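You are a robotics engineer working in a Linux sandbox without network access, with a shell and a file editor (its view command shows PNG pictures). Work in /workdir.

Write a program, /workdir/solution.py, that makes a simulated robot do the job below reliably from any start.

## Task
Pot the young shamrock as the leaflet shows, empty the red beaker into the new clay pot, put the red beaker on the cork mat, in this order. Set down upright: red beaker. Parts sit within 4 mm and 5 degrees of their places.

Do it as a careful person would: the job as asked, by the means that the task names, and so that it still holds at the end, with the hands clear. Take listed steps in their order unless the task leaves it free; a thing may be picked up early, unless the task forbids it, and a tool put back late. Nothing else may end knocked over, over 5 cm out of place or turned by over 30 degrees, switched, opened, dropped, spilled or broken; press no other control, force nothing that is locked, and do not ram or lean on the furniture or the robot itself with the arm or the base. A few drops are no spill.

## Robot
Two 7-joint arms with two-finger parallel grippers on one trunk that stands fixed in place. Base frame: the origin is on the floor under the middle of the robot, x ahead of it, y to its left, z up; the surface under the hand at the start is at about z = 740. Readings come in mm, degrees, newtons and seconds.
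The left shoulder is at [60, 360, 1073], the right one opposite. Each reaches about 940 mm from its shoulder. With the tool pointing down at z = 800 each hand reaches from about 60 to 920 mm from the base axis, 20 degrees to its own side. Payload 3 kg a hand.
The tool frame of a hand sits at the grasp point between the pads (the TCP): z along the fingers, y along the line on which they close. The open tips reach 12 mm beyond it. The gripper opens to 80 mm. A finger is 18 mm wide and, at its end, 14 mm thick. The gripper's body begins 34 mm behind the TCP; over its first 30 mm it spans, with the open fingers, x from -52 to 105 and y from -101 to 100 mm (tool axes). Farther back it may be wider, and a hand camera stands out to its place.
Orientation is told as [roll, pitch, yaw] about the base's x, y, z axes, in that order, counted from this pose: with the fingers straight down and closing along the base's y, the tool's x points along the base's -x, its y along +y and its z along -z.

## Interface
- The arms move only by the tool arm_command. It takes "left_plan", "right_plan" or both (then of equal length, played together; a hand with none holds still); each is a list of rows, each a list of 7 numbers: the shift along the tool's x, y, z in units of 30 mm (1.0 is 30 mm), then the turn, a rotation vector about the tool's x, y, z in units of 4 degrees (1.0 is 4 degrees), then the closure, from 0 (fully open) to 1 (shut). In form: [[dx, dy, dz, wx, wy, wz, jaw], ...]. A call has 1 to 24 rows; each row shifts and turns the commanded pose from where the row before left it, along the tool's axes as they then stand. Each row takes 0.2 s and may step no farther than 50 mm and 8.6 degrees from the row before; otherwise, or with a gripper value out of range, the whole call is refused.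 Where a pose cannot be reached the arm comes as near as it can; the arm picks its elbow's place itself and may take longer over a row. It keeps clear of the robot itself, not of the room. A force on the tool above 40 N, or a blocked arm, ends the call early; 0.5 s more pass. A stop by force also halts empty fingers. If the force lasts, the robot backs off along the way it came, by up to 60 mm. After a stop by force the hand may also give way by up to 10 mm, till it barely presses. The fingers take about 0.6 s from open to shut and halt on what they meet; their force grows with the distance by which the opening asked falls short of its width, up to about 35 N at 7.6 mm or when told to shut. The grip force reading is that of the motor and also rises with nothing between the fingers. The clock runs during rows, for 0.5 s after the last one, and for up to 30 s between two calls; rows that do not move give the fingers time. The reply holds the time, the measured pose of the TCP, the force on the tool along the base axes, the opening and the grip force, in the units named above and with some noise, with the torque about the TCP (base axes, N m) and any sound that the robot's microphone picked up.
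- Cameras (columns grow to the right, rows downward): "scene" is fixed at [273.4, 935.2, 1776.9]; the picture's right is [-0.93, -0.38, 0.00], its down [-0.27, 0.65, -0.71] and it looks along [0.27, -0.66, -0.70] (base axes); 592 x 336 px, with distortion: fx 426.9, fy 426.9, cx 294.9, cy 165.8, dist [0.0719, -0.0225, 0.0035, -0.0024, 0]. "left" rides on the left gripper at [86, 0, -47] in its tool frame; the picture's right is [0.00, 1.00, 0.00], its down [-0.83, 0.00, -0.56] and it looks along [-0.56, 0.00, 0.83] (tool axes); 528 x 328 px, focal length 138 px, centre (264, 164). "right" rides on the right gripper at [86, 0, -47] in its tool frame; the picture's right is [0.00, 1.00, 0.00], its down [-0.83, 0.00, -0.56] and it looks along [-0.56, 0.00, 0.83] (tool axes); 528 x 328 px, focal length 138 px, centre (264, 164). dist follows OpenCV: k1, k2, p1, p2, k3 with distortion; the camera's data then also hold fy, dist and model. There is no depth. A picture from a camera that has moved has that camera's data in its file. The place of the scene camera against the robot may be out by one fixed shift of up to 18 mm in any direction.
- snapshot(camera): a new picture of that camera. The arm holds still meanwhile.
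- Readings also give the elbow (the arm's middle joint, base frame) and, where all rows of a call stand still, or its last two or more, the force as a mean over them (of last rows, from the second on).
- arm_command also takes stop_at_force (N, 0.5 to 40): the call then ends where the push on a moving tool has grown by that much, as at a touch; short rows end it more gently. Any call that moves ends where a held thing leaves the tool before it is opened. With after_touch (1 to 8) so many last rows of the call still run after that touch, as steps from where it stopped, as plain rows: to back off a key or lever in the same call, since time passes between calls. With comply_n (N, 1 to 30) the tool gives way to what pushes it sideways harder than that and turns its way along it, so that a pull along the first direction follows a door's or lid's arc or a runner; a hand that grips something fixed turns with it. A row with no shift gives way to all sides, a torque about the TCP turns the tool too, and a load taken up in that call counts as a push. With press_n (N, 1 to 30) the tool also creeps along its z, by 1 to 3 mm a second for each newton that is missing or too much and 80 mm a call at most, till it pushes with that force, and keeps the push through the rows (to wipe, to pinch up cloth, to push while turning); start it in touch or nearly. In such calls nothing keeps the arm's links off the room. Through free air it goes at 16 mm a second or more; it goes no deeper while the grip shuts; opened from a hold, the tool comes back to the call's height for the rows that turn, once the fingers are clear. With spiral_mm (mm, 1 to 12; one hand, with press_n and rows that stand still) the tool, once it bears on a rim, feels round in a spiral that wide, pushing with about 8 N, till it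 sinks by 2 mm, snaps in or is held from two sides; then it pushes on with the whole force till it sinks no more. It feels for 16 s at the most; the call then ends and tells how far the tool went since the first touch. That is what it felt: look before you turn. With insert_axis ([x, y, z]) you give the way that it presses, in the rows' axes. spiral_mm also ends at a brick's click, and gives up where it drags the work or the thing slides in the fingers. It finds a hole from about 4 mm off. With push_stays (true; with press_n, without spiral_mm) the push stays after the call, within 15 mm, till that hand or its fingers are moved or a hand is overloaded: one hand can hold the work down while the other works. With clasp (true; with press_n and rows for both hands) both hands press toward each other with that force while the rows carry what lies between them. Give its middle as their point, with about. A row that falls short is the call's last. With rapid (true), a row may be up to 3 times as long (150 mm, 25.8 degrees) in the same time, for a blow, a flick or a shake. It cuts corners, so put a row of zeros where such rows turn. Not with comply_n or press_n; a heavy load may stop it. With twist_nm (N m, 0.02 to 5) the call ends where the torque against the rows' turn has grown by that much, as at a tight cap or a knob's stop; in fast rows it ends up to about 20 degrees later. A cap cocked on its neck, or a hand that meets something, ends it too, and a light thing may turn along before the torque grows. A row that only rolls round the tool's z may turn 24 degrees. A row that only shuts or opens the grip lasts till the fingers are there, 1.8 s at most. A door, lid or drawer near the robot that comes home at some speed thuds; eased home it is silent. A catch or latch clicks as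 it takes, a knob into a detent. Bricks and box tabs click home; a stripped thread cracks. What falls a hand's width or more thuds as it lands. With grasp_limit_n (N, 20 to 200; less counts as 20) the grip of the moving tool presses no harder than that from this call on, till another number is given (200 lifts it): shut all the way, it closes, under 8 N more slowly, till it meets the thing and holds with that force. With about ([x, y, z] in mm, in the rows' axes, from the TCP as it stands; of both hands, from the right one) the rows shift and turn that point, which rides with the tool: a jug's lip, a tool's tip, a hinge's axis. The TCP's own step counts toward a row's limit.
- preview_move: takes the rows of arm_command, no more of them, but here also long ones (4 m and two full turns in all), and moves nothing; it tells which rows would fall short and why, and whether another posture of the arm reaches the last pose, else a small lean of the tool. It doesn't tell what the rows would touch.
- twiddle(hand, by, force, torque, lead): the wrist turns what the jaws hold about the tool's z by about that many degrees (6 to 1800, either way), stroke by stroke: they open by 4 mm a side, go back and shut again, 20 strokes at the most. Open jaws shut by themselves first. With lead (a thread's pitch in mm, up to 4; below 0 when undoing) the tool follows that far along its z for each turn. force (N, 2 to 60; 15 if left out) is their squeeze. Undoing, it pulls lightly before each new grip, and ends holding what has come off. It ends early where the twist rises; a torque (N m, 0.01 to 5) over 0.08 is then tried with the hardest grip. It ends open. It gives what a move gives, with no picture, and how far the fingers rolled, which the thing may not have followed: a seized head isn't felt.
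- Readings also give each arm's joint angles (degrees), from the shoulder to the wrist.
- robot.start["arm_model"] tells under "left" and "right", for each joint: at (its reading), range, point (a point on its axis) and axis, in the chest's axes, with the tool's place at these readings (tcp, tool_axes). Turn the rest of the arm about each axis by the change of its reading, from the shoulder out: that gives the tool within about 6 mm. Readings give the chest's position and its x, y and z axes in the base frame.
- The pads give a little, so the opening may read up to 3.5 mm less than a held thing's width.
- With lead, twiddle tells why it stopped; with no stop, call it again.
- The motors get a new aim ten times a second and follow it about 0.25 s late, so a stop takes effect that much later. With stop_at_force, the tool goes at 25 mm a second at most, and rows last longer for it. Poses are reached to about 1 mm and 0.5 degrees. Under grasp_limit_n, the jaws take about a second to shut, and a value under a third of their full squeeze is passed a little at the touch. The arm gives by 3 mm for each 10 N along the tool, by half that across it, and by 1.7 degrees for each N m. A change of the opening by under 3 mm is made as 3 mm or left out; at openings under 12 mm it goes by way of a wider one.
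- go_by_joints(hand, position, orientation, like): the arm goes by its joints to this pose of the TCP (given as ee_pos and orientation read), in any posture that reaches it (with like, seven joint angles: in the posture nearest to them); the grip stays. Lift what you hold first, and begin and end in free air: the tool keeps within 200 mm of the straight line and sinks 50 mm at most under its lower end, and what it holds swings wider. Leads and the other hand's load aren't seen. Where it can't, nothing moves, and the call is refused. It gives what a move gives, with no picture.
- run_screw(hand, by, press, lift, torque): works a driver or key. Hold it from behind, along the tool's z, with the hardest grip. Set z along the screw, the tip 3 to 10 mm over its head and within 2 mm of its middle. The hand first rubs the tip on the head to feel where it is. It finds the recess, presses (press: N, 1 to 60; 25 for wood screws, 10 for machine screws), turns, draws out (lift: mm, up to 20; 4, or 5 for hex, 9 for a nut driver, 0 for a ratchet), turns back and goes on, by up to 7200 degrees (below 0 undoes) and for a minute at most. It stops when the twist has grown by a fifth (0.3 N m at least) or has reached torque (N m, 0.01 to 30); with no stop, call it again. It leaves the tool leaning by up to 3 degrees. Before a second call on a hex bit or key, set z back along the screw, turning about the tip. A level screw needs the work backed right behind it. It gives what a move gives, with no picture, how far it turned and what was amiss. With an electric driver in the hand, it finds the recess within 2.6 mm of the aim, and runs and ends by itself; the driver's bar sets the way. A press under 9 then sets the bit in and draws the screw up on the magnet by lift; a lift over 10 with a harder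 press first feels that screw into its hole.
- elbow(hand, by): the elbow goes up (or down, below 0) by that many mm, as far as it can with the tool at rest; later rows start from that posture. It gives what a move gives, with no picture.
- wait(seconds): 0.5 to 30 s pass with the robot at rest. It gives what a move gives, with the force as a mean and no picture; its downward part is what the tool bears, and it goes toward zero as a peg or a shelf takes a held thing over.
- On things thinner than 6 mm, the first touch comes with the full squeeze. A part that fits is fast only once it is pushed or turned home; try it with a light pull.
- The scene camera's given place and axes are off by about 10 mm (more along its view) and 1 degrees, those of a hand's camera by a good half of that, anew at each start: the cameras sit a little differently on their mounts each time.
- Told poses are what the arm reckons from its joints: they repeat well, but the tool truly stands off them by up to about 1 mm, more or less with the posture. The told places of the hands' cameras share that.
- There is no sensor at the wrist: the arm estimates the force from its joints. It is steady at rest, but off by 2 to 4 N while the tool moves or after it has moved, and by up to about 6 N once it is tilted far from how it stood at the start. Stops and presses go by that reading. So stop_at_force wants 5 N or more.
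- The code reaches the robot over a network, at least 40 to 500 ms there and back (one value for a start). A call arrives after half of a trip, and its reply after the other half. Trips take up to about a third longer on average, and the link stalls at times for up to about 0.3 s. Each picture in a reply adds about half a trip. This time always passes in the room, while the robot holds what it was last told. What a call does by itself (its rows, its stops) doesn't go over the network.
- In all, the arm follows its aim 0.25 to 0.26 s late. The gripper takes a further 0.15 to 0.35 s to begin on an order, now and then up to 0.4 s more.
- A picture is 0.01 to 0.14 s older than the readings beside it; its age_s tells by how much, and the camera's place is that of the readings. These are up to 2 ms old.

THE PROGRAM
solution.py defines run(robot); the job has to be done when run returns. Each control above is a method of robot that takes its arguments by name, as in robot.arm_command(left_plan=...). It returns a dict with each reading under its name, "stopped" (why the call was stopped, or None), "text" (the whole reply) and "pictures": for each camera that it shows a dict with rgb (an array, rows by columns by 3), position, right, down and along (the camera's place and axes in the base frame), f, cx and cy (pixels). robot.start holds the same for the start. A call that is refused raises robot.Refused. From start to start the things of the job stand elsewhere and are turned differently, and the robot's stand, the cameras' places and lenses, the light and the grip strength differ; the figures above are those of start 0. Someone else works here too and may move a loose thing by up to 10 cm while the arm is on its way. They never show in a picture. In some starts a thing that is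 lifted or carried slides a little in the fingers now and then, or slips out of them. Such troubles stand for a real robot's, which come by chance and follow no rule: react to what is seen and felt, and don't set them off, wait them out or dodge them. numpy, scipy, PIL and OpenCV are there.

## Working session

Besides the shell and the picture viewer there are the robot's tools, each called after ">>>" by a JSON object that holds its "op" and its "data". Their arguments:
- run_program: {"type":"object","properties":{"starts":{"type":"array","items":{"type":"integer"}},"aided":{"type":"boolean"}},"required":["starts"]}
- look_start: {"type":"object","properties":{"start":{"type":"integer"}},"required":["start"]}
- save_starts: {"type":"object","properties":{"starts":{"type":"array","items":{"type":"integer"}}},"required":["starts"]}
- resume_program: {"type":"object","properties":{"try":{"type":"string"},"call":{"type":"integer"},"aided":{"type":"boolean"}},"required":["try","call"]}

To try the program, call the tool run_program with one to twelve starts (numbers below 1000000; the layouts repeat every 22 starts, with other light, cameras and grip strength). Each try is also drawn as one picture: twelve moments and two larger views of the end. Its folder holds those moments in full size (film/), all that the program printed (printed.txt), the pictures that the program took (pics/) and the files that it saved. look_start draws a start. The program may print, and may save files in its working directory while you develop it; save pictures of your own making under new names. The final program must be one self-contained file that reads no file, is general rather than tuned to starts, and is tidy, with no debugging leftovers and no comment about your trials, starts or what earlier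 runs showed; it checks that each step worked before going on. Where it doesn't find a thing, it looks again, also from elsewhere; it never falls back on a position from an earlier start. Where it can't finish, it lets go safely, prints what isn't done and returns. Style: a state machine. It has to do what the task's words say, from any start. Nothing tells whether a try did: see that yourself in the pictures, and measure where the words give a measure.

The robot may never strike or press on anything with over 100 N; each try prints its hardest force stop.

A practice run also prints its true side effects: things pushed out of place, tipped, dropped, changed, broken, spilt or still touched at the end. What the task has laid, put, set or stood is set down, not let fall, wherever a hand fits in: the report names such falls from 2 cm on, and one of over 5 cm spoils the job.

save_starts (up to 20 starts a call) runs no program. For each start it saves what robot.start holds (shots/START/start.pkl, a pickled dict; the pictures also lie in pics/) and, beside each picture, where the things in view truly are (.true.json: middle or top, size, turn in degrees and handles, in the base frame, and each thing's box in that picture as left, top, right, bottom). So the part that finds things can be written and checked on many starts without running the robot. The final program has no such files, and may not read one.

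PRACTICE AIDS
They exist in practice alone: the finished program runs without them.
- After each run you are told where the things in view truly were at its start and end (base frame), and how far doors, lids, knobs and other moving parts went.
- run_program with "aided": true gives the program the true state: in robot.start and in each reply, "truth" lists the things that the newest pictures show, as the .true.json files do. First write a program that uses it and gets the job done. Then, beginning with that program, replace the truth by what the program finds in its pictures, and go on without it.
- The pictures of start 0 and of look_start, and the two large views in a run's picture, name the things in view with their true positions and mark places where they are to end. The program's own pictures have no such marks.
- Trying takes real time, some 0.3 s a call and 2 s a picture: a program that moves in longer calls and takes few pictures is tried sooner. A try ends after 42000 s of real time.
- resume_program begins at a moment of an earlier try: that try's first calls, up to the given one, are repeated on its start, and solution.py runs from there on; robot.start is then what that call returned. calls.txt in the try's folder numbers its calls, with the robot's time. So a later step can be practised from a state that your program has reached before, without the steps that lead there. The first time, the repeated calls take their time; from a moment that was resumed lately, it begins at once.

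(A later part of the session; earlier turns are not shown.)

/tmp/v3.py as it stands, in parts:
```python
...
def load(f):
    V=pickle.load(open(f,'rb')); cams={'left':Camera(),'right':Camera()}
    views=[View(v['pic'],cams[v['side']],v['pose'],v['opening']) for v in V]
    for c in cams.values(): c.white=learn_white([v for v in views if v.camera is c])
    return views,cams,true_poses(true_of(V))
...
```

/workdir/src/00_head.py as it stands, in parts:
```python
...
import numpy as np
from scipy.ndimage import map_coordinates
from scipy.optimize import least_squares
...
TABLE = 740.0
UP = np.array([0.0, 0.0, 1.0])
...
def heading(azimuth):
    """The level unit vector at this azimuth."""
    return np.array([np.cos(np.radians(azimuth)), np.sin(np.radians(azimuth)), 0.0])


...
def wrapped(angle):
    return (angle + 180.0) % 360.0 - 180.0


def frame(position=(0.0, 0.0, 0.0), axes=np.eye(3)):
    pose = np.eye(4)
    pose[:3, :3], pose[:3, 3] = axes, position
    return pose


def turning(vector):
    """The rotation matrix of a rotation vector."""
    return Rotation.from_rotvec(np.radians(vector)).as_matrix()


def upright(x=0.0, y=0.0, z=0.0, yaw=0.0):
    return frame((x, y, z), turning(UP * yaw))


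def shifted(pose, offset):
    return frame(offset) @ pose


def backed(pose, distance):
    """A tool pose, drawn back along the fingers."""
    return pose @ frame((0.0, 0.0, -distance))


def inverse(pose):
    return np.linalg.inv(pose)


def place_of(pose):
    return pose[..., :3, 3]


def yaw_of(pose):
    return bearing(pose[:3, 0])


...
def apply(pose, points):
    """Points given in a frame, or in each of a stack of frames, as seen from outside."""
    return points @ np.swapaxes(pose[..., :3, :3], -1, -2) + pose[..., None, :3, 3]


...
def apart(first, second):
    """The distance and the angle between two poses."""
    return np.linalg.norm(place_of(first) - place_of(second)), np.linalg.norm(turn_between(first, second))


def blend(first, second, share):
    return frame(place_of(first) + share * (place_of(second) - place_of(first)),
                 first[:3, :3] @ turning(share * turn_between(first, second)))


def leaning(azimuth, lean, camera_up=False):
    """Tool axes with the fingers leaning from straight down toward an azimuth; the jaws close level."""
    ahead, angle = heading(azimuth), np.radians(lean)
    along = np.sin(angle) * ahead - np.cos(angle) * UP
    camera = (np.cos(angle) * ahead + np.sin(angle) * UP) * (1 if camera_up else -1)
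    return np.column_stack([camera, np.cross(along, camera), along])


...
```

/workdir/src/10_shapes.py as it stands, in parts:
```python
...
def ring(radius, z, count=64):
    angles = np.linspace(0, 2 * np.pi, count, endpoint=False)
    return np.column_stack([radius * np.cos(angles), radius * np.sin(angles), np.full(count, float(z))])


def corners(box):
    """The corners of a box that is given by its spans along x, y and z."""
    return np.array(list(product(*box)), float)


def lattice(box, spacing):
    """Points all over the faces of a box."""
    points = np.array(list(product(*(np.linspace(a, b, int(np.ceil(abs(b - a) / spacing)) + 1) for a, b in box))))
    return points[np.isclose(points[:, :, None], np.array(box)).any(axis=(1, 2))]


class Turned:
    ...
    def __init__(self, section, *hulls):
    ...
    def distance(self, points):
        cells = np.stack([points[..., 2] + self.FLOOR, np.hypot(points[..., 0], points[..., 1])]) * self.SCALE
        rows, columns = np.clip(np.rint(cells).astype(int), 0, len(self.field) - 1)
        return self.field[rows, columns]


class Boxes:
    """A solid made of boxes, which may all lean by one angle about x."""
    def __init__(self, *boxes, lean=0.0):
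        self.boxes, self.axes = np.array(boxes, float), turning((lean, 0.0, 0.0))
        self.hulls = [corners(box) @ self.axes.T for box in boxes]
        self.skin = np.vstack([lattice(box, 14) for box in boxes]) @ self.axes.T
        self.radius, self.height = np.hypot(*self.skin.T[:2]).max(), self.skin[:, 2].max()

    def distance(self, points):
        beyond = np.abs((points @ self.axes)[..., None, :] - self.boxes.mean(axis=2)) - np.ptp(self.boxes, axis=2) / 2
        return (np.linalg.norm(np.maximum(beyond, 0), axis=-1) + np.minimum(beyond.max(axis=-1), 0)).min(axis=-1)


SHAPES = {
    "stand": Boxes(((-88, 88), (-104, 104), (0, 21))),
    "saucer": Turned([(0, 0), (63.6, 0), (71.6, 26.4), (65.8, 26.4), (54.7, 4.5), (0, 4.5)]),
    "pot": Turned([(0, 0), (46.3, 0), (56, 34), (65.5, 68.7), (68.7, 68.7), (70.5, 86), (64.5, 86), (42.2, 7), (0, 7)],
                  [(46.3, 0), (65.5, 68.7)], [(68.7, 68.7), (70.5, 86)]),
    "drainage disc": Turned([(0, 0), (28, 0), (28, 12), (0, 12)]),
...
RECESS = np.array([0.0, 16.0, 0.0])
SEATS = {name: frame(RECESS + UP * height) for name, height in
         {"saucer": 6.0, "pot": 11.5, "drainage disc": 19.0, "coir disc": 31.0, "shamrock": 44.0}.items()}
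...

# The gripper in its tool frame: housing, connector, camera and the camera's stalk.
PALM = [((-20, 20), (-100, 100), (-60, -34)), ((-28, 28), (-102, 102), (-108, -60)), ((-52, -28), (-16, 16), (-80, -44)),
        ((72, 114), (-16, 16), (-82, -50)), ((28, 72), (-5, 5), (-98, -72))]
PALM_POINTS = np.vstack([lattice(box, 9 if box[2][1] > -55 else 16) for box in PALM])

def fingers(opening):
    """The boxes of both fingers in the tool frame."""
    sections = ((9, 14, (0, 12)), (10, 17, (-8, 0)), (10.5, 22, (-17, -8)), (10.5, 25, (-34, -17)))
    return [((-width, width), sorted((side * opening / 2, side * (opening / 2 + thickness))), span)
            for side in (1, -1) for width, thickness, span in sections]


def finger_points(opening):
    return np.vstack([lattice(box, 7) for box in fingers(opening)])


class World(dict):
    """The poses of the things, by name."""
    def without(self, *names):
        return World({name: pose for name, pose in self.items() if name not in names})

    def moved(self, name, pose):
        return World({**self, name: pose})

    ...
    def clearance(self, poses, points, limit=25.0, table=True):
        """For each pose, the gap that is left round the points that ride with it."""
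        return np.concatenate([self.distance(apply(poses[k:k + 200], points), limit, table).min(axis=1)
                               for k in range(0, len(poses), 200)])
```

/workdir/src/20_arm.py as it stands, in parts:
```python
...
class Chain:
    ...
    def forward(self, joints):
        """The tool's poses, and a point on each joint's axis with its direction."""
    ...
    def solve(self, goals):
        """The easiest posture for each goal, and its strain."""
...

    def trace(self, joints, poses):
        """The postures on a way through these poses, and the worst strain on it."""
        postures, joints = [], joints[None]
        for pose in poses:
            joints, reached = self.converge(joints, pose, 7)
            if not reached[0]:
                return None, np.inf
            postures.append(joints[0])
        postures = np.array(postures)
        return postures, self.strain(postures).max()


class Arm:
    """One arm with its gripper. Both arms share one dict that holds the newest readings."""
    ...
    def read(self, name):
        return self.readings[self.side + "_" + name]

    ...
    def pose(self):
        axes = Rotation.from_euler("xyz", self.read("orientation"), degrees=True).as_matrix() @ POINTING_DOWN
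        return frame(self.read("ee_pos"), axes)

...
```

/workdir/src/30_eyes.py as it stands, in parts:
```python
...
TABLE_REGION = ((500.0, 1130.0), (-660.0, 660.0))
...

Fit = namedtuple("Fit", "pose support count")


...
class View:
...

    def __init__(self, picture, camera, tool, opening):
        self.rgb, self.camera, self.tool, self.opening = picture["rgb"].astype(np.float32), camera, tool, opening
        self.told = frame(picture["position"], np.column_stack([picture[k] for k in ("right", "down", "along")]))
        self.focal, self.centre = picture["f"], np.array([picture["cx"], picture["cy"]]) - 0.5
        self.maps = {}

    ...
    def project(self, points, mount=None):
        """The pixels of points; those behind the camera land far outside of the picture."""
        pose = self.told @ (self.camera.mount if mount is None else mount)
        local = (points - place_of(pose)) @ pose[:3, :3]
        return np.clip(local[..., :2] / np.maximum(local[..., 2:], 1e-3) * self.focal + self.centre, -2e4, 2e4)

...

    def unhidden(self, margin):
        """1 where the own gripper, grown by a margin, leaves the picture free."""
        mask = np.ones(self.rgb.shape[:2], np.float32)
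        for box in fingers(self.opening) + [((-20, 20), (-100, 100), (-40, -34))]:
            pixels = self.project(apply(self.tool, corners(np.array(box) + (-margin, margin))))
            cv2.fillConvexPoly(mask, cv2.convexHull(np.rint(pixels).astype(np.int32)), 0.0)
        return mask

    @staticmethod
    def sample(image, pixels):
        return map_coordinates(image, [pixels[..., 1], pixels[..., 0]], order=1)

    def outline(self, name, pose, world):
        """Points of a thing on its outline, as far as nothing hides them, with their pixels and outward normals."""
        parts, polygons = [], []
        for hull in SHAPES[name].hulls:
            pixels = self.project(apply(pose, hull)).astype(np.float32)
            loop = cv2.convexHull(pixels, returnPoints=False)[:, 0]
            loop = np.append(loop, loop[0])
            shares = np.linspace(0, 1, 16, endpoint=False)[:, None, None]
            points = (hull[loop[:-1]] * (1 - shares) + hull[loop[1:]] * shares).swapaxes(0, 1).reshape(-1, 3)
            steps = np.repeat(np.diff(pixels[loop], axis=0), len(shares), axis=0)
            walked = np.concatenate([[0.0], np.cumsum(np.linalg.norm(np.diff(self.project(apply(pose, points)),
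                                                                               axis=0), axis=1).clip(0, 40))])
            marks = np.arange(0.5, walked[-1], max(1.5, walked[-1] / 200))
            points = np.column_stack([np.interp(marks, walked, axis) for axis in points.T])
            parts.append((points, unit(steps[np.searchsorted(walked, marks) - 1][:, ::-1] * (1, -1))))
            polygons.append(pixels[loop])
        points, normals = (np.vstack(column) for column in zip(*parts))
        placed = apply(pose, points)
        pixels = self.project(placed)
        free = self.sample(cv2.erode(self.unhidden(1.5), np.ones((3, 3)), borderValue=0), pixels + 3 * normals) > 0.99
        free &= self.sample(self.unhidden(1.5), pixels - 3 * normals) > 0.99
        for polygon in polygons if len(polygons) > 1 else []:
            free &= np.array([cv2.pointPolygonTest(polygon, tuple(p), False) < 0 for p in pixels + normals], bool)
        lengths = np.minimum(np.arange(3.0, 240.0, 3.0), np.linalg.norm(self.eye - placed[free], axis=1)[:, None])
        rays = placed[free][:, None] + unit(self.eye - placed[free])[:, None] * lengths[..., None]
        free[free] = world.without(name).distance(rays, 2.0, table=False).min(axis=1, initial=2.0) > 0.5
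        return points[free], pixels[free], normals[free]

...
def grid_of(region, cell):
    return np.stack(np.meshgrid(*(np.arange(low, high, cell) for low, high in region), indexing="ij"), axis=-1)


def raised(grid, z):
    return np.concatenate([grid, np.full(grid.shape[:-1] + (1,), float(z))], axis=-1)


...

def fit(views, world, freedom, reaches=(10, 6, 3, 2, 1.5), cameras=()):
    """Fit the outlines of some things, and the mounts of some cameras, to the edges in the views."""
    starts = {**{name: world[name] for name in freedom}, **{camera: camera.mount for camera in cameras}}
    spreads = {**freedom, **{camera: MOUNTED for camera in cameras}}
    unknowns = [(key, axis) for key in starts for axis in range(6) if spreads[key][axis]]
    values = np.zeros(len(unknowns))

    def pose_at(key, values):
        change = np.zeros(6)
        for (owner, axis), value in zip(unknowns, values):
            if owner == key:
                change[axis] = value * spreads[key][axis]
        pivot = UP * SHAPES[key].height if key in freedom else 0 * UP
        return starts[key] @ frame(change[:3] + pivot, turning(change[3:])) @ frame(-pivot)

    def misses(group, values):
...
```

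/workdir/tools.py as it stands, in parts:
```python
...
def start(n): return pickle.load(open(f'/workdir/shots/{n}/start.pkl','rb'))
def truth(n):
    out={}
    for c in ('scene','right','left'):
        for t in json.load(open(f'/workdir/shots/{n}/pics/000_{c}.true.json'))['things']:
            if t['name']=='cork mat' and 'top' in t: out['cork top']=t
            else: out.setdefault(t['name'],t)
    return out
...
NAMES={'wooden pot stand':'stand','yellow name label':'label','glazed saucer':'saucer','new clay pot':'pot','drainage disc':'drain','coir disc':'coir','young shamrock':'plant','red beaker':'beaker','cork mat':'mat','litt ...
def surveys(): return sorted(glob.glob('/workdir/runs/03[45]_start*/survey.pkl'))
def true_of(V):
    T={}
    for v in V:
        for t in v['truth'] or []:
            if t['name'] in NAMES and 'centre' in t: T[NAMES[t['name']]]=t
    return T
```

```bash
cd /workdir; python3 - <<'E'
import re
p='src/30_eyes.py'; s=open(p).read()
s=s.replace('''    def __init__(self, picture, camera, tool, opening):
        self.rgb, self.camera, self.tool, self.opening = picture["rgb"].astype(np.float32), camera, tool, opening
''','''    def __init__(self, picture, camera, tool, opening, load=None):
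        self.rgb, self.camera, self.tool, self.opening = picture["rgb"].astype(np.float32), camera, tool, opening
        self.load = load or World()
''')
s=s.replace('''    def unhidden(self, margin):
        """1 where the own gripper, grown by a margin, leaves the picture free."""
        mask = np.ones(self.rgb.shape[:2], np.float32)
        for box in fingers(self.opening) + [((-20, 20), (-100, 100), (-40, -34))]:
            pixels = self.project(apply(self.tool, corners(np.array(box) + (-margin, margin))))
            cv2.fillConvexPoly(mask, cv2.convexHull(np.rint(pixels).astype(np.int32)), 0.0)
        return mask
''','''    def unhidden(self, margin, subject=None):
        """1 where the own gripper, grown by a margin, and its load, unless that is the subject, hide nothing."""
        mask = np.ones(self.rgb.shape[:2], np.float32)
        solids = [apply(self.tool, corners(np.array(box) + (-margin, margin)))
                  for box in fingers(self.opening) + [((-20, 20), (-100, 100), (-40, -34))]]
        solids += [apply(pose, SHAPES[name].skin) for name, pose in self.load.without(subject).items()]
        for solid in solids:
            cv2.fillConvexPoly(mask, cv2.convexHull(np.rint(self.project(solid)).astype(np.int32)), 0.0)
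        return mask
''')
s=s.replace('''        free = self.sample(cv2.erode(self.unhidden(1.5), np.ones((3, 3)), borderValue=0), pixels + 3 * normals) > 0.99
        free &= self.sample(self.unhidden(1.5), pixels - 3 * normals) > 0.99
''','''        unhidden = cv2.erode(self.unhidden(1.5, name), np.ones((3, 3)), borderValue=0)
        free = np.minimum(*(self.sample(unhidden, pixels + side * normals) for side in (3, -3))) > 0.99
''')
s=s.replace('''def fit(views, world, freedom, reaches=(10, 6, 3, 2, 1.5), cameras=()):
    """Fit the outlines of some things, and the mounts of some cameras, to the edges in the views."""
''','''def fit(views, world, freedom, reaches=(10, 6, 3, 2, 1.5), cameras=(), about=None):
    """Fit the outlines of some things, and the mounts of some cameras, to the edges in the views.

    The freedom of each thing is told along and about its own axes, or those of the frame given as about.
    """
''')
s=s.replace('''        pivot = UP * SHAPES[key].height if key in freedom else 0 * UP
        return starts[key] @ frame(change[:3] + pivot, turning(change[3:])) @ frame(-pivot)
''','''        pivot = starts[key] if about is None else about
        return pivot @ frame(change[:3], turning(change[3:])) @ inverse(pivot) @ starts[key]
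''')
s=s.replace('''Fit = namedtuple("Fit", "pose support count")
''','''# The radius of the shamrock's leaves as seen from straight above, all the way round from its x axis.
FOLIAGE = (37, 43, 46, 47, 44, 36, 38, 40, 43, 44, 46, 45, 41, 39, 41, 43, 44, 45,
           43, 42, 40, 40, 41, 42, 42, 42, 37, 35, 36, 39, 41, 43, 41, 44, 41, 38)
FOLIAGE_HEIGHT, FOLIAGE_EYE = 80.0, 240.0

Fit = namedtuple("Fit", "pose support count")
''')
s+='''def fit_foliage(view, pose):
    """The shamrock's pose from the outline of its leaves in a view from above."""
    known = np.fft.rfft(FOLIAGE)[:len(FOLIAGE) // 2] * 2 / len(FOLIAGE)
    circles = np.array([ring(radius, FOLIAGE_HEIGHT, 180) for radius in np.arange(28.25, 58.0, 0.5)])
    place = place_of(pose)
    for _ in range(6):
        outline = 28 + 0.5 * view.sample(view.likeness("leaves"), view.project(circles + place)).sum(axis=0)
        seen = np.fft.rfft(outline)[:len(known)] * 2 / len(outline)
        matches = np.fft.irfft(np.concatenate([[0, 0], (seen * known.conj())[2:]]), 360) * 180
        yaw = matches.argmax()
        offset = seen[1] - known[1] * np.exp(-1j * np.radians(yaw))
        place = place + (offset.real, -offset.imag, 0.0)
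    likeness = matches.max() / (np.linalg.norm(seen[2:]) * np.linalg.norm(known[2:]) + 1e-6)
    return Fit(upright(*place, yaw), likeness * (abs(seen[0] - known[0]) < 10), len(outline))


'''
open(p,'w').write(s)
p='src/10_shapes.py'; s=open(p).read()
s=s.replace('''# The gripper in its tool frame: housing, connector, camera and the camera's stalk.
PALM = [((-20, 20), (-100, 100), (-60, -34)), ((-28, 28), (-102, 102), (-108, -60)), ((-52, -28), (-16, 16), (-80, -44)),
        ((72, 114), (-16, 16), (-82, -50)), ((28, 72), (-5, 5), (-98, -72))]''','''# The gripper in its tool frame: housing, connector, camera and the camera's stalk.
PALM = [((-20, 20), (-100, 100), (-60, -34)), ((-28, 28), (-102, 102), (-155, -60)),
        ((-52, -28), (-16, 16), (-80, -44)), ((72, 114), (-16, 16), (-82, -50)), ((28, 72), (-5, 5), (-98, -72))]''')
s=s.replace('''def finger_points(opening):
    return np.vstack([lattice(box, 7) for box in fingers(opening)])
''','''def gripper_points(opening):
    return np.vstack([PALM_POINTS] + [lattice(box, 9) for box in fingers(opening)])
''')
s=s.replace("PALM_POINTS = np.vstack([lattice(box, 9 if box[2][1] > -55 else 16) for box in PALM])","PALM_POINTS = np.vstack([lattice(box, 11 if box[2][1] > -55 else 22) for box in PALM])")
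open(p,'w').write(s)
p='src/20_arm.py'; s=open(p).read()
s=s.replace('''    def trace(self, joints, poses):''','''    def clearance(self, joints, world):
        """The gap that wrist and forearm leave in each posture."""
        poses, points, axes = self.forward(joints)
        elbow, wrist = points[:, 3], points[:, 5]
        balls = [(place_of(backed(poses, depth)), radius) for depth, radius in ((150, 48), (207, 56), (245, 50))]
        balls += [(wrist + side * axes[:, 5], 55) for side in (-40, 0, 40)]
        balls += [(wrist + share * (elbow - wrist), 65) for share in (0.2, 0.4, 0.6, 0.8, 1.0)]
        centres, radii = zip(*balls)
        return (world.distance(np.stack(centres, axis=1), 90.0) - radii).min(axis=1)

    def trace(self, joints, poses):''')
open(p,'w').write(s)
E
cat > src/40_planner.py <<'E'
# ------------------------------------------------------------------------------------------------------- grips

# A way to take a thing: the tool's pose in the thing's frame, and how much it is disliked.
Grip = namedtuple("Grip", "tool cost")

# How a thing is handled: its grips, the jaws' opening before the grip, on the thing and after it, the squeeze,
# how far above its seat it may be let go where the hand fits no deeper, and its play in the tool's axes.
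Handling = namedtuple("Handling", "grips gap widths release squeeze drop play")


def wall_grips(point, azimuth, lean, depth, sways=(0,)):
    """One finger on each side of a wall that faces an azimuth; the fingers lean inward and may sway along it."""
    return [Grip(backed(frame(point, leaning(azimuth + 180, lean) @ turning(UP * side) @ turning((0, sway, 0))),
                        abs(sway) / 7 - depth), abs(sway) / 20) for side in (90, -90) for sway in sways]


def disc_grips(height):
    return [Grip(frame(UP * (height + 6), leaning(0, lean, camera_up)), lean / 5)
            for lean in (0, 7, 13, 20) for camera_up in (False, True)]


def tuft_grip(azimuth, radius, aside, height, skew, lean, cost):
    """A pinch on one tuft of leaves: the root ball is too soft to be gripped."""
    place = radius * heading(azimuth) + aside * heading(azimuth + 90) + UP * height
    return Grip(frame(place, leaning(azimuth + 180 + skew, lean)), cost)


HANDLING = {
    "stand": Handling([grip for azimuth in (0, 90, 180)
                       for grip in wall_grips(RECESS + 77.7 * heading(azimuth) + UP * 21, azimuth, 0, 0, (0, 20, -20))],
                      50, (17, 24), 44, 200, 0, (6, 1, 4, 3, 6, 2)),
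    "saucer": Handling(wall_grips((68.7, 0, 26.4), 0, 27, 2), 30, (2.5, 9), 14, 200, 14, (6, 0.7, 4, 5, 8, 2)),
    "pot": Handling(wall_grips((67.5, 0, 86), 0, 7, 5), 34, (4.5, 10.5), 24, 200, 0, (6, 0.7, 4, 4, 8, 2)),
    "drainage disc": Handling(disc_grips(12), 78, (51, 58), 62, 20, 46, (4, 0.5, 2, 0.5, 4, 0)),
    "coir disc": Handling(disc_grips(13), 78, (51, 58), 62, 20, 46, (4, 0.5, 2, 0.5, 4, 0)),
    "shamrock": Handling([tuft_grip(17, 13, -1.5, 104, -11, 22, 0), tuft_grip(17, 13, -1.5, 104, -11, 29, 0.3),
                          tuft_grip(165, 12, 2, 110, -4, 23, 2), tuft_grip(165, 12, 2, 110, -4, 29, 2.3),
                          tuft_grip(235, 13.5, 0, 105, -13, 13, 6), tuft_grip(306, 14, -6, 107, -13, 15, 10),
                          tuft_grip(306, 14, -6, 107, -13, 24, 12), tuft_grip(91, 8, 0, 109, -18, 15, 16)],
                         80, (28, 41), 50, 20, 0, (2, 2, 2, 6, 6, 6)),
    "label": Handling([Grip(frame(UP * height, leaning(90, lean)), cost)
                       for lean, height, cost in ((20, 38, 0), (28, 38, 1), (35, 38, 2), (13, 42, 1.5), (7, 47, 3))],
                      72, (52, 58), 68, 200, 0, (3, 0.5, 3, 0.5, 6, 1)),
    "beaker": Handling([Grip(backed(frame(UP * height, leaning(0, lean, True)), 2), cost)
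                        for lean, height, cost in ((86, 56, 0), (80, 52, 1))],
                       80, (49, 58), 80, 200, 0, (6, 0.5, 2, 1, 8, 1)),
}
ROUND = ("saucer", "pot", "drainage disc", "coir disc", "beaker")

# The pour: at each tilt of the beaker, how far its lip is from the pot's axis and above the pot's foot.
POUR = ((0, 100, 250), (30, 90, 226), (60, 74, 172), (85, 62, 116), (100, 59, 104), (116, 58, 104), (128, 58, 115),
        (140, 59, 126), (146, 60, 130))
LIP = np.array([29.0, 0.0, 140.0])


def spins(pose):
    return np.array([pose @ upright(yaw=yaw) for yaw in range(0, 360, 15)])


def placings(name, pose):
    """The goals of setting a thing down. A goal is a sequence of the thing's poses."""
    return (spins(pose) if name in ROUND + ("shamrock",) else pose[None])[:, None]


def pourings(pot):
    """The goals of pouring from any side, rolling the hand either way."""
    return np.array([[around @ frame((-radius, 0, height), turning((0, tilt, 0))) @ frame(-LIP) @ upright(yaw=side)
                      for tilt, radius, height in POUR] for around in spins(pot) for side in (90, -90)])


# ---------------------------------------------------------------------------------------------------- planning

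STANDOFF = 45.0

Transfer = namedtuple("Transfer", "cost arm name start grip joints goals")
Delivery = namedtuple("Delivery", "path goal")


def densified(poses, step=25.0, turn=10.0):
    dense = [poses[0]]
    for first, second in zip(poses, poses[1:]):
        count = int(max(np.divide(apart(first, second), (step, turn)))) + 1
        dense += [blend(first, second, share / count) for share in range(1, count + 1)]
    return np.array(dense)


def aloft(tool):
    """A tool pose, raised until the hand passes over everything on the table."""
    return shifted(tool, UP * max(0.0, TABLE + 350 - 100 * tool[2, 2] ** 2 - tool[2, 3]))


def assess(arm, tools, riders, world, margin):
    """The cost of each sequence of tool poses, infinite if it is out of reach or too tight, and its first posture."""
    count, length = tools.shape[:2]
    gaps = world.clearance(tools.reshape(-1, 4, 4), riders).reshape(count, length).min(axis=1)
    costs, joints = np.full(count, np.inf), np.zeros((count, 7))
    free = (gaps >= margin) & (np.linalg.norm(place_of(tools) - arm.chain.shoulder, axis=-1).max(axis=1) < 1000)
    if free.any():
        postures, strain = arm.chain.solve(tools[free].reshape(-1, 4, 4))
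        strain[arm.chain.clearance(postures, world) < 4] = np.inf
        costs[free], joints[free] = strain.reshape(-1, length).max(axis=1) + 12 / gaps[free], postures[::length]
    return costs, joints


def passable(arm, joints, tools, world):
    """The last posture on a way through tool poses; None if the arm cannot follow it or would touch something."""
    postures, strain = arm.chain.trace(joints, densified(tools))
    return postures[-1] if np.isfinite(strain) and arm.chain.clearance(postures, world).min() > 3 else None


def assess_picks(arm, name, starts, grip, world):
    tools = starts @ grip
    before = backed(tools, STANDOFF)
    keys = np.stack([tools, before, shifted(before, UP * 60), np.array([aloft(tool) for tool in before])], axis=1)
    return assess(arm, keys, gripper_points(HANDLING[name].gap), world.without(name), 3.0)


def assess_goals(arm, name, goals, grip, world):
    """The cost and first posture of each goal, and the goals raised to where the hand fits."""
    handling, world = HANDLING[name], world.without(name)
    riders = gripper_points(handling.release)
    if goals.shape[1] > 1:
        riders = np.vstack([gripper_points(handling.widths[1]), apply(inverse(grip), SHAPES[name].skin)])
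        return (*assess(arm, goals[:, ::2] @ grip, riders, world, 2.0), goals)
    goals, tight = goals.copy(), np.ones(len(goals), bool)
    for _ in range(handling.drop // 2):
        tight[tight] = world.clearance(goals[tight, 0] @ grip, riders, 3.0) < 1.5
        if not tight.any():
            break
        goals[tight, 0, 2, 3] += 2
    tools = goals[:, 0] @ grip
    return (*assess(arm, np.stack([tools, backed(tools, STANDOFF)], axis=1), riders, world, 1.5), goals)


def carry_path(name, start, end, turn, grip, world):
    """Poses of a thing from start to end, turning it about the vertical and passing low over what is in the way."""
    count = int(max(np.linalg.norm(place_of(end - start)[:2]) / 25, abs(turn) / 10)) + 2
    track = np.array([frame(place_of(start) + share * place_of(end - start) * (1, 1, 0),
                            turning(UP * turn * (share - 1)) @ end[:3, :3]) for share in np.linspace(0, 1, count)])
    riders = np.vstack([SHAPES[name].skin, apply(grip, gripper_points(HANDLING[name].widths[1]))])
    track[:, 2, 3] = min(start[2, 3], end[2, 3])
    track[[0, -1], 2, 3] = start[2, 3], end[2, 3]
    tight = np.ones(count, bool)
    while tight.any():
        tight[tight] = world.clearance(track[tight], riders) < 22
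        track[tight, 2, 3] += 8
    heights = maximum_filter1d(track[:, 2, 3], 3)
    track[:, 2, 3] = np.minimum(np.maximum.accumulate(heights), np.maximum.accumulate(heights[::-1])[::-1])
    return track


def deliver(arm, joints, name, start, goal, grip, world):
    """The way on which an arm takes a held thing from its pose to just above a goal; None if there is none."""
    world = world.without(name)
    turn = wrapped(yaw_of(goal[0]) - yaw_of(start))
    for turn in [turn, turn - 360 * np.sign(turn)][:1 + (abs(turn) > 90)]:
        path = carry_path(name, start, goal[0], turn, grip, world)
        if passable(arm, joints, np.concatenate([[start], path, goal]) @ grip, world) is not None:
            return Delivery(path, goal)
    return None


def posture_change(first, second):
    return np.abs(first - second) @ (0.3, 0.3, 1.0, 0.3, 1.5, 0.5, 0.5)


def plan_delivery(arm, name, start, goals, world):
    """The best way to one of the goals for the thing that an arm holds."""
    grip = inverse(start) @ arm.pose
    costs, joints, goals = assess_goals(arm, name, goals, grip, world)
    costs += posture_change(joints, arm.joints) + np.linalg.norm(place_of(goals[:, 0] - start), axis=1) / 100
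    ways = (deliver(arm, arm.joints, name, start, goals[k], grip, world)
            for k in np.argsort(costs)[:12] if np.isfinite(costs[k]))
    return next(filter(None, ways), None)


def plan_transfer(arms, name, goals, world):
    """The best arm and grip to take a thing to one of the goals; None if there is none."""
    starts = spins(world[name]) if name in ROUND else world[name][None]
    options = []
    for arm, grip in product(arms, HANDLING[name].grips):
        pick_costs, picks = assess_picks(arm, name, starts, grip.tool, world)
        if np.isfinite(pick_costs).any():
            goal_costs, places, raised_goals = assess_goals(arm, name, goals, grip.tool, world)
            costs = grip.cost + pick_costs[:, None] + goal_costs + posture_change(picks[:, None], places)
            options += [(Transfer(costs[i, j], arm, name, starts[i], grip.tool, picks[i], goals), raised_goals[j])
                        for i, j in zip(*np.nonzero(np.isfinite(costs)))]
    for transfer, goal in sorted(options, key=lambda option: option[0].cost)[:25]:
        arm, tool = transfer.arm, transfer.start @ transfer.grip
        before = backed(tool, STANDOFF)
        if (passable(arm, transfer.joints, [tool, before, aloft(before)], world.without(name)) is not None
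                and deliver(arm, transfer.joints, name, transfer.start, goal, transfer.grip, world)):
            return transfer
    return None


def free_spots(name, world, ground):
    """Places on the known ground where a thing can be put aside, and the room round it there."""
    spots = raised(grid_of(TABLE_REGION, 20.0), TABLE).reshape(-1, 3)
    spots = spots[[cv2.pointPolygonTest(ground, tuple(spot[:2]), True) > 0.7 * SHAPES[name].radius for spot in spots]]
    room = np.min([world.without(name).distance(spots + UP * z, 180.0, table=False) for z in (3, 80)], axis=0)
    room -= SHAPES[name].radius
    return spots[room > 14], room[room > 14]


def plan_relay(arms, name, goals, world, ground, limit=np.inf):
    """A transfer to a free spot from where a second one reaches a goal, at a lower cost than the limit."""
    spots, room = free_spots(name, world, ground)
    reach = np.max([np.linalg.norm((spots - arm.chain.shoulder)[:, :2], axis=1) for arm in arms], axis=0)
    costs = np.maximum(reach, 730) / 30 + 60 / room + np.linalg.norm(spots - place_of(world[name]), axis=1) / 300
    best = None
    for _ in range(8):
        if not np.isfinite(costs).any() or best:
            break
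        spot = spots[costs.argmin()]
        costs[np.linalg.norm(spots - spot, axis=1) < 55] = np.inf
        for yaw in [0] if name in ROUND else range(0, 360, 45):
            aside = upright(*spot, yaw)
            second = plan_transfer(arms, name, goals, world.moved(name, aside))
            if second and second.cost < limit:
                first = plan_transfer(arms, name, placings(name, aside) if name in ROUND else aside[None, None], world)
                if first and first.cost + second.cost < limit:
                    best, limit = first, first.cost + second.cost
    return best


E
sed -i 's/from scipy.ndimage import map_coordinates/from scipy.ndimage import map_coordinates, maximum_filter1d/; /least_squares/d' src/00_head.py
cat > /tmp/pl.py <<'E'
import glob,sys,time,os; sys.path.insert(0,'/workdir')
for m in sorted(glob.glob('/workdir/src/*.py')): exec(open(m).read())
from tools import *
KEY={'drain':'drainage disc','coir':'coir disc','plant':'shamrock'}
def layout(n):
    W=World()
    for k,t in truth(n).items():
        if k in NAMES:
            k=KEY.get(NAMES[k],NAMES[k]); P=upright(t['centre'][0],t['centre'][1],t['foot_top_z'][0],t['yaw'])
            W[k]=P@frame((0,-96.5,0)) if k=='leaflet' else P
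    W['block']=shifted(W['label'],-7*UP)
    return W
import pickle
for f in surveys():
    n=int(f.split('start')[1].split('/')[0])%22
EXTRA={}
if os.path.exists('/workdir/tmp/extra.pkl'): EXTRA=pickle.load(open('/workdir/tmp/extra.pkl','rb'))
else:
    for f in surveys():
        n=int(f.split('start')[1].split('/')[0])%22; T=true_of(pickle.load(open(f,'rb')))
        EXTRA[n]={k:T[k] for k in ('mat','leaflet') if k in T}
    pickle.dump(EXTRA,open('/workdir/tmp/extra.pkl','wb'))
def full(n):
    W=layout(n)
    for k,t in EXTRA.get(n,{}).items():
        P=upright(t['centre'][0],t['centre'][1],740,t['yaw']); W[k]=P@frame((0,-96.5,0)) if k=='leaflet' else P
    W.setdefault('leaflet',upright(max(925,max(p[0,3]+SHAPES[k].radius*.8 for k,p in W.items() if abs(p[1,3])<250)+20),0,740,-90))
    if 'mat' not in W:
        for y in range(-380,-600,-10):
            if W.distance(np.array([[620,y,750.]]),200,table=False)[0]>90: break
        W['mat']=upright(620,y,740,0)
    return W
def arms_of(n):
    rd=start(n); return [Arm(None,s,rd) for s in ('left','right')]
def ground_of(W): return cv2.convexHull(np.vstack([apply(p,SHAPES[k].skin) for k,p in W.items()])[:,:2].astype(np.float32))
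E
cat > /tmp/pl1.py <<'E'
exec(open('/tmp/pl.py').read())
for n in map(int,sys.argv[1:]):
    W=full(n); arms=arms_of(n); G=ground_of(W); s='%d '%n
    for name in list(SEATS)+['soil','beaker']:
        t0=time.time(); thing='beaker' if name=='soil' else name
        goal=W['stand']@SEATS[name] if name in SEATS else shifted(W['mat'],UP*5.6)
        goals=pourings(W['pot']) if name=='soil' else placings(name,goal)
        T=plan_transfer(arms,thing,goals,W); tag=''
        if not T and name!='label': T=plan_relay(arms,thing,goals,W,G); tag='via'
        gi=[k for k,g in enumerate(HANDLING[thing].grips) if T and np.allclose(g.tool,T.grip)]
        s+='%s:%s '%(name[:4],'%s%s%d=%.0f'%(tag,T.arm.side[0],gi[0],T.cost) if T else 'NONE')+('(%.0fs) '%(time.time()-t0) if time.time()-t0>5 else '')
        if name!='soil': W[name]=goal
    print(s,flush=True)
E
export OMP_NUM_THREADS=1 OPENBLAS_NUM_THREADS=1; (timeout 550 python3 /tmp/pl1.py 0 1 2 3 4 5 6 7 8 9 10 > /tmp/o1 2>&1 &  timeout 550 python3 /tmp/pl1.py 11 12 13 14 15 16 17 18 19 20 21 > /tmp/o2 2>&1; wait); cat /tmp/o1 /tmp/o2
```

```text
0 sauc:NONE pot:l1=3 drai:vial0=7 coir:vial1=5 sham:r2=5 labe:l0=7 soil:NONE beak:r0=5 
1 sauc:NONE pot:l1=3 drai:r7=14 coir:vial1=6 sham:r2=5 labe:l0=5 soil:NONE beak:r0=5 
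2 sauc:NONE pot:l1=2 drai:l3=13 coir:l1=9 sham:r2=5 labe:r0=9 soil:NONE beak:r0=4 
3 sauc:NONE pot:l0=2 drai:l3=11 coir:l0=9 sham:r2=5 labe:l0=6 soil:NONE beak:r0=5 
4 sauc:NONE pot:l1=2 drai:l3=12 coir:l0=8 sham:r0=3 labe:l0=6 soil:NONE beak:r0=5 
5 sauc:NONE pot:vial1=2 drai:vial1=7 (5s) coir:vial0=6 sham:r0=3 labe:l0=5 soil:NONE beak:r0=5 
6 sauc:NONE pot:l1=3 drai:r2=11 coir:vial1=6 sham:r0=3 labe:NONE soil:NONE beak:r0=4 
7 sauc:NONE pot:l0=2 drai:l7=13 coir:l5=12 sham:r2=5 labe:l0=6 soil:NONE beak:r0=4 
8 sauc:NONE pot:l1=2 drai:l3=11 coir:NONE (19s) sham:r6=16 labe:l0=8 soil:NONE beak:r0=4 
9 sauc:NONE pot:l1=2 drai:l3=11 coir:l4=12 sham:r0=3 labe:r4=12 soil:NONE beak:r0=4 
10 sauc:NONE pot:l1=3 drai:vial0=7 coir:vial0=7 sham:r0=3 labe:NONE soil:NONE beak:r0=4 
11 sauc:NONE pot:l1=3 drai:vial1=6 (5s) coir:vial3=7 sham:r0=3 labe:l0=5 soil:NONE beak:r0=4 
12 sauc:NONE pot:l0=2 drai:l3=12 coir:l0=8 sham:r2=5 labe:NONE soil:NONE beak:r0=4 
13 sauc:NONE pot:r0=2 drai:vial1=5 (5s) coir:vial2=9 sham:r0=3 labe:l2=10 soil:NONE beak:r0=5 
14 sauc:NONE pot:l0=2 drai:l7=14 coir:l4=11 sham:r7=18 labe:r4=7 soil:NONE beak:r0=5 
15 sauc:NONE pot:l0=4 drai:vial1=6 coir:vial0=6 sham:r0=3 labe:l0=6 soil:NONE beak:r0=4 
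16 sauc:NONE pot:l0=4 drai:vial0=6 (5s) coir:vial2=9 sham:l1=4 labe:r4=8 soil:NONE beak:r0=5 
17 sauc:NONE pot:l0=2 drai:l7=14 coir:l4=11 sham:r2=5 labe:NONE soil:NONE beak:r0=4 
18 sauc:NONE pot:r1=7 drai:vial1=5 coir:r7=16 sham:r0=3 labe:r4=9 soil:NONE beak:r0=4 
19 sauc:NONE pot:l0=2 drai:l3=13 coir:NONE (21s) sham:NONE (33s) labe:NONE soil:NONE beak:r0=4 
20 sauc:NONE pot:l0=2 drai:l3=13 coir:l0=8 sham:r0=3 labe:NONE soil:NONE beak:r0=4 
21 sauc:NONE pot:l0=2 drai:l7=14 coir:l7=16 sham:r0=2 labe:l0=8 soil:NONE beak:r0=4 
```

```bash
cd /workdir; cat > /tmp/pl2.py <<'E'
exec(open('/tmp/pl.py').read())
n=4; W=full(n); arms=arms_of(n); H=HANDLING['saucer']; g=H.grips[0].tool
print(np.round(g,2))
c,_=assess_picks(arms[0],'saucer',spins(W['saucer']),g,W); print(np.round(c))
goal=W['stand']@SEATS['saucer']
for op in (5,14,30):
  print(op,[round(W.without('saucer').clearance(shifted(goal,UP*d)[None]@g,gripper_points(op))[0],1) for d in range(0,24,2)],W.without('saucer').clearance(W['saucer'][None]@g,gripper_points(op)))
for name in SEATS: W[name]=W['stand']@SEATS[name]
G=pourings(W['pot']); w=W.without('beaker')
for gr in HANDLING['beaker'].grips:
  for k in (20,21):
    print('beaker',np.round(w.clearance(G[k],SHAPES['beaker'].skin)),'hand',np.round(w.clearance(G[k]@gr.tool,gripper_points(58))))
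E
python3 /tmp/pl2.py
```

```text
[[ 0.   -0.89 -0.45 67.79]
 [-1.   -0.    0.    0.  ]
 [-0.    0.45 -0.89 24.62]
 [ 0.    0.    0.    1.  ]]
[inf inf inf inf inf inf inf inf inf inf inf inf inf inf inf inf inf inf
 inf inf inf inf inf inf]
5 [np.float64(-8.6), np.float64(-6.6), np.float64(-4.6), np.float64(-2.6), np.float64(-1.5), np.float64(-1.0), np.float64(-1.0), np.float64(-1.0), np.float64(-1.0), np.float64(-1.0), np.float64(-1.0), np.float64(-1.0)] [6.43506542]
14 [np.float64(-7.4), np.float64(-6.9), np.float64(-6.6), np.float64(-4.6), np.float64(-2.6), np.float64(-1.0), np.float64(-1.0), np.float64(-1.0), np.float64(-1.0), np.float64(-1.0), np.float64(-1.0), np.float64(-1.0)] [4.39210817]
30 [np.float64(-7.9), np.float64(-6.1), np.float64(-6.1), np.float64(-5.1), np.float64(-3.1), np.float64(-1.1), np.float64(-1.0), np.float64(-1.0), np.float64(-1.0), np.float64(-1.0), np.float64(-1.0), np.float64(-1.0)] [0.76018417]
beaker [25. 25. 25. 14. 11.  9.  9.  8.  6.] hand [19. 24. 25. 14.  2. -1. -1.  1.  2.]
beaker [25. 25. 25. 14. 11.  9.  9.  8.  6.] hand [19. 24. 25. 14.  2. -1. -1.  1.  2.]
beaker [25. 25. 25. 14. 11.  9.  9.  8.  6.] hand [ 19.  24.  25.   6.  -8. -12. -10.  -8.  -8.]
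beaker [25. 25. 25. 14. 11.  9.  9.  8.  6.] hand [ 19.  24.  25.   6.  -8. -12. -10.  -8.  -8.]
```

```bash
cd /workdir; python3 - <<'E'
p='src/10_shapes.py'; s=open(p).read()
s=s.replace('''SHAPES = {
    "stand": Boxes(((-88, 88), (-104, 104), (0, 21))),''','''class Stand(Boxes):
    """A box with a round recess."""

    def distance(self, points):
        recess = np.maximum(np.linalg.norm((points - RECESS)[..., :2], axis=-1) - 67.5, 6 - points[..., 2])
        return np.maximum(super().distance(points), -recess)


SHAPES = {
    "stand": Stand(((-88, 88), (-104, 104), (0, 21))),''')
open(p,'w').write(s)
p='src/40_planner.py'; s=open(p).read()
s=s.replace('''0, 27, 2), 30, (2.5, 9)''','''0, 27, 2), 22, (2.5, 9)''').replace("world.without(name), 3.0)","world.without(name), 2.0)")
open(p,'w').write(s)
E
cat > /tmp/pl3.py <<'E'
exec(open('/tmp/pl.py').read())
W=World(stand=upright(700,0,740,0))
for name in SEATS: W[name]=W['stand']@SEATS[name]
W=W.without('label'); pts=gripper_points(58)
for up_,lean,h in [(1,90,52),(1,90,62),(1,86,48),(1,86,56),(1,80,40),(1,80,48),(1,74,36),(1,70,30),(0,78,110),(0,70,98),(0,90,124)]:
    short=max(2,29-(34*np.sin(np.radians(lean))-20*np.cos(np.radians(lean)))+3)
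    g=backed(frame(UP*h,leaning(0,lean,bool(up_))),short/np.sin(np.radians(lean)))
    tab=World().clearance((upright(z=740)@g)[None],gripper_points(80))[0]
    ball=min(place_of(backed(g,d))[2]-r for d,r in ((150,48),(207,56),(245,50)))
    s='up%d l%d h%d short%.0f tab%.0f/%.0f: '%(up_,lean,h,short,tab,ball)
    for psi in (0,30,45,60,75,90,105):
        s+=' p%d'%psi
        for skew in (-15,0,15):
            P=np.array([W['pot']@frame((-r,0,z))@upright(yaw=skew)@frame(axes=turning((0,t,0)))@frame(-LIP)@upright(yaw=psi) for t,r,z in POUR[2:]])
            s+=' %3.0f'%W.clearance(P@g,pts).min()
    print(s)
E
python3 /tmp/pl3.py
```

```text
up1 l90 h52 short2 tab0/-4:  p0   5   4   5 p30  14   6  -0 p45  19   8  -2 p60  24  11  -2 p75  24  12  -1 p90  19  10  -4 p105   6   4  -5
up1 l90 h62 short2 tab10/6:  p0   2   2   2 p30  12   3  -4 p45  17   5  -5 p60  20   7  -5 p75  21   8  -6 p90  14   6  -9 p105   2   2 -10
up1 l86 h48 short2 tab-1/7:  p0  -3  -3  -3 p30   7  -1  -8 p45  11   1  -8 p60  16   3  -8 p75  18   5  -7 p90  15   3  -9 p105   6   2 -10
up1 l86 h56 short2 tab7/15:  p0  -5  -6  -5 p30   4  -4 -10 p45  10  -2 -12 p60  14   0 -12 p75  15   2 -12 p90  13  -1 -14 p105   2  -2 -14
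up1 l80 h40 short2 tab-3/18:  p0 -12 -11 -12 p30  -2 -10 -15 p45   2  -8 -15 p60   6  -5 -14 p75   9  -3 -13 p90   6  -3 -14 p105   5  -6 -15
up1 l80 h48 short2 tab5/26:  p0 -16 -16 -16 p30  -6 -14 -21 p45  -2 -12 -20 p60   3  -9 -20 p75   5  -7 -19 p90   2  -9 -20 p105   2 -10 -22
up1 l74 h36 short5 tab-0/31:  p0 -16 -15 -16 p30 -10 -14 -17 p45  -5 -14 -17 p60  -2 -11 -17 p75   2  -8 -16 p90  -1  -9 -16 p105  -3 -10 -17
up1 l70 h30 short7 tab-1/36:  p0 -16 -14 -16 p30 -10 -13 -16 p45  -7 -12 -16 p60  -4 -11 -16 p75  -1  -9 -15 p90  -2  -8 -15 p105  -4  -9 -16
up0 l78 h110 short3 tab10/94:  p0 -12 -13 -12 p30  -3 -11 -18 p45   2  -9 -18 p60   6  -7 -18 p75   7  -5 -17 p90   6  -7 -19 p105  -9 -12 -24
up0 l70 h98 short7 tab10/104:  p0 -14 -14 -14 p30  -5 -12 -18 p45  -0 -10 -18 p60   4  -7 -17 p75   6  -5 -16 p90   4  -6 -16 p105  -9 -12 -22
up0 l90 h124 short2 tab10/68:  p0  -4  -5  -4 p30   6  -4 -10 p45  11  -1 -11 p60   6   2 -11 p75   4   2 -11 p90   1  -4 -14 p105  -8 -15 -23
```

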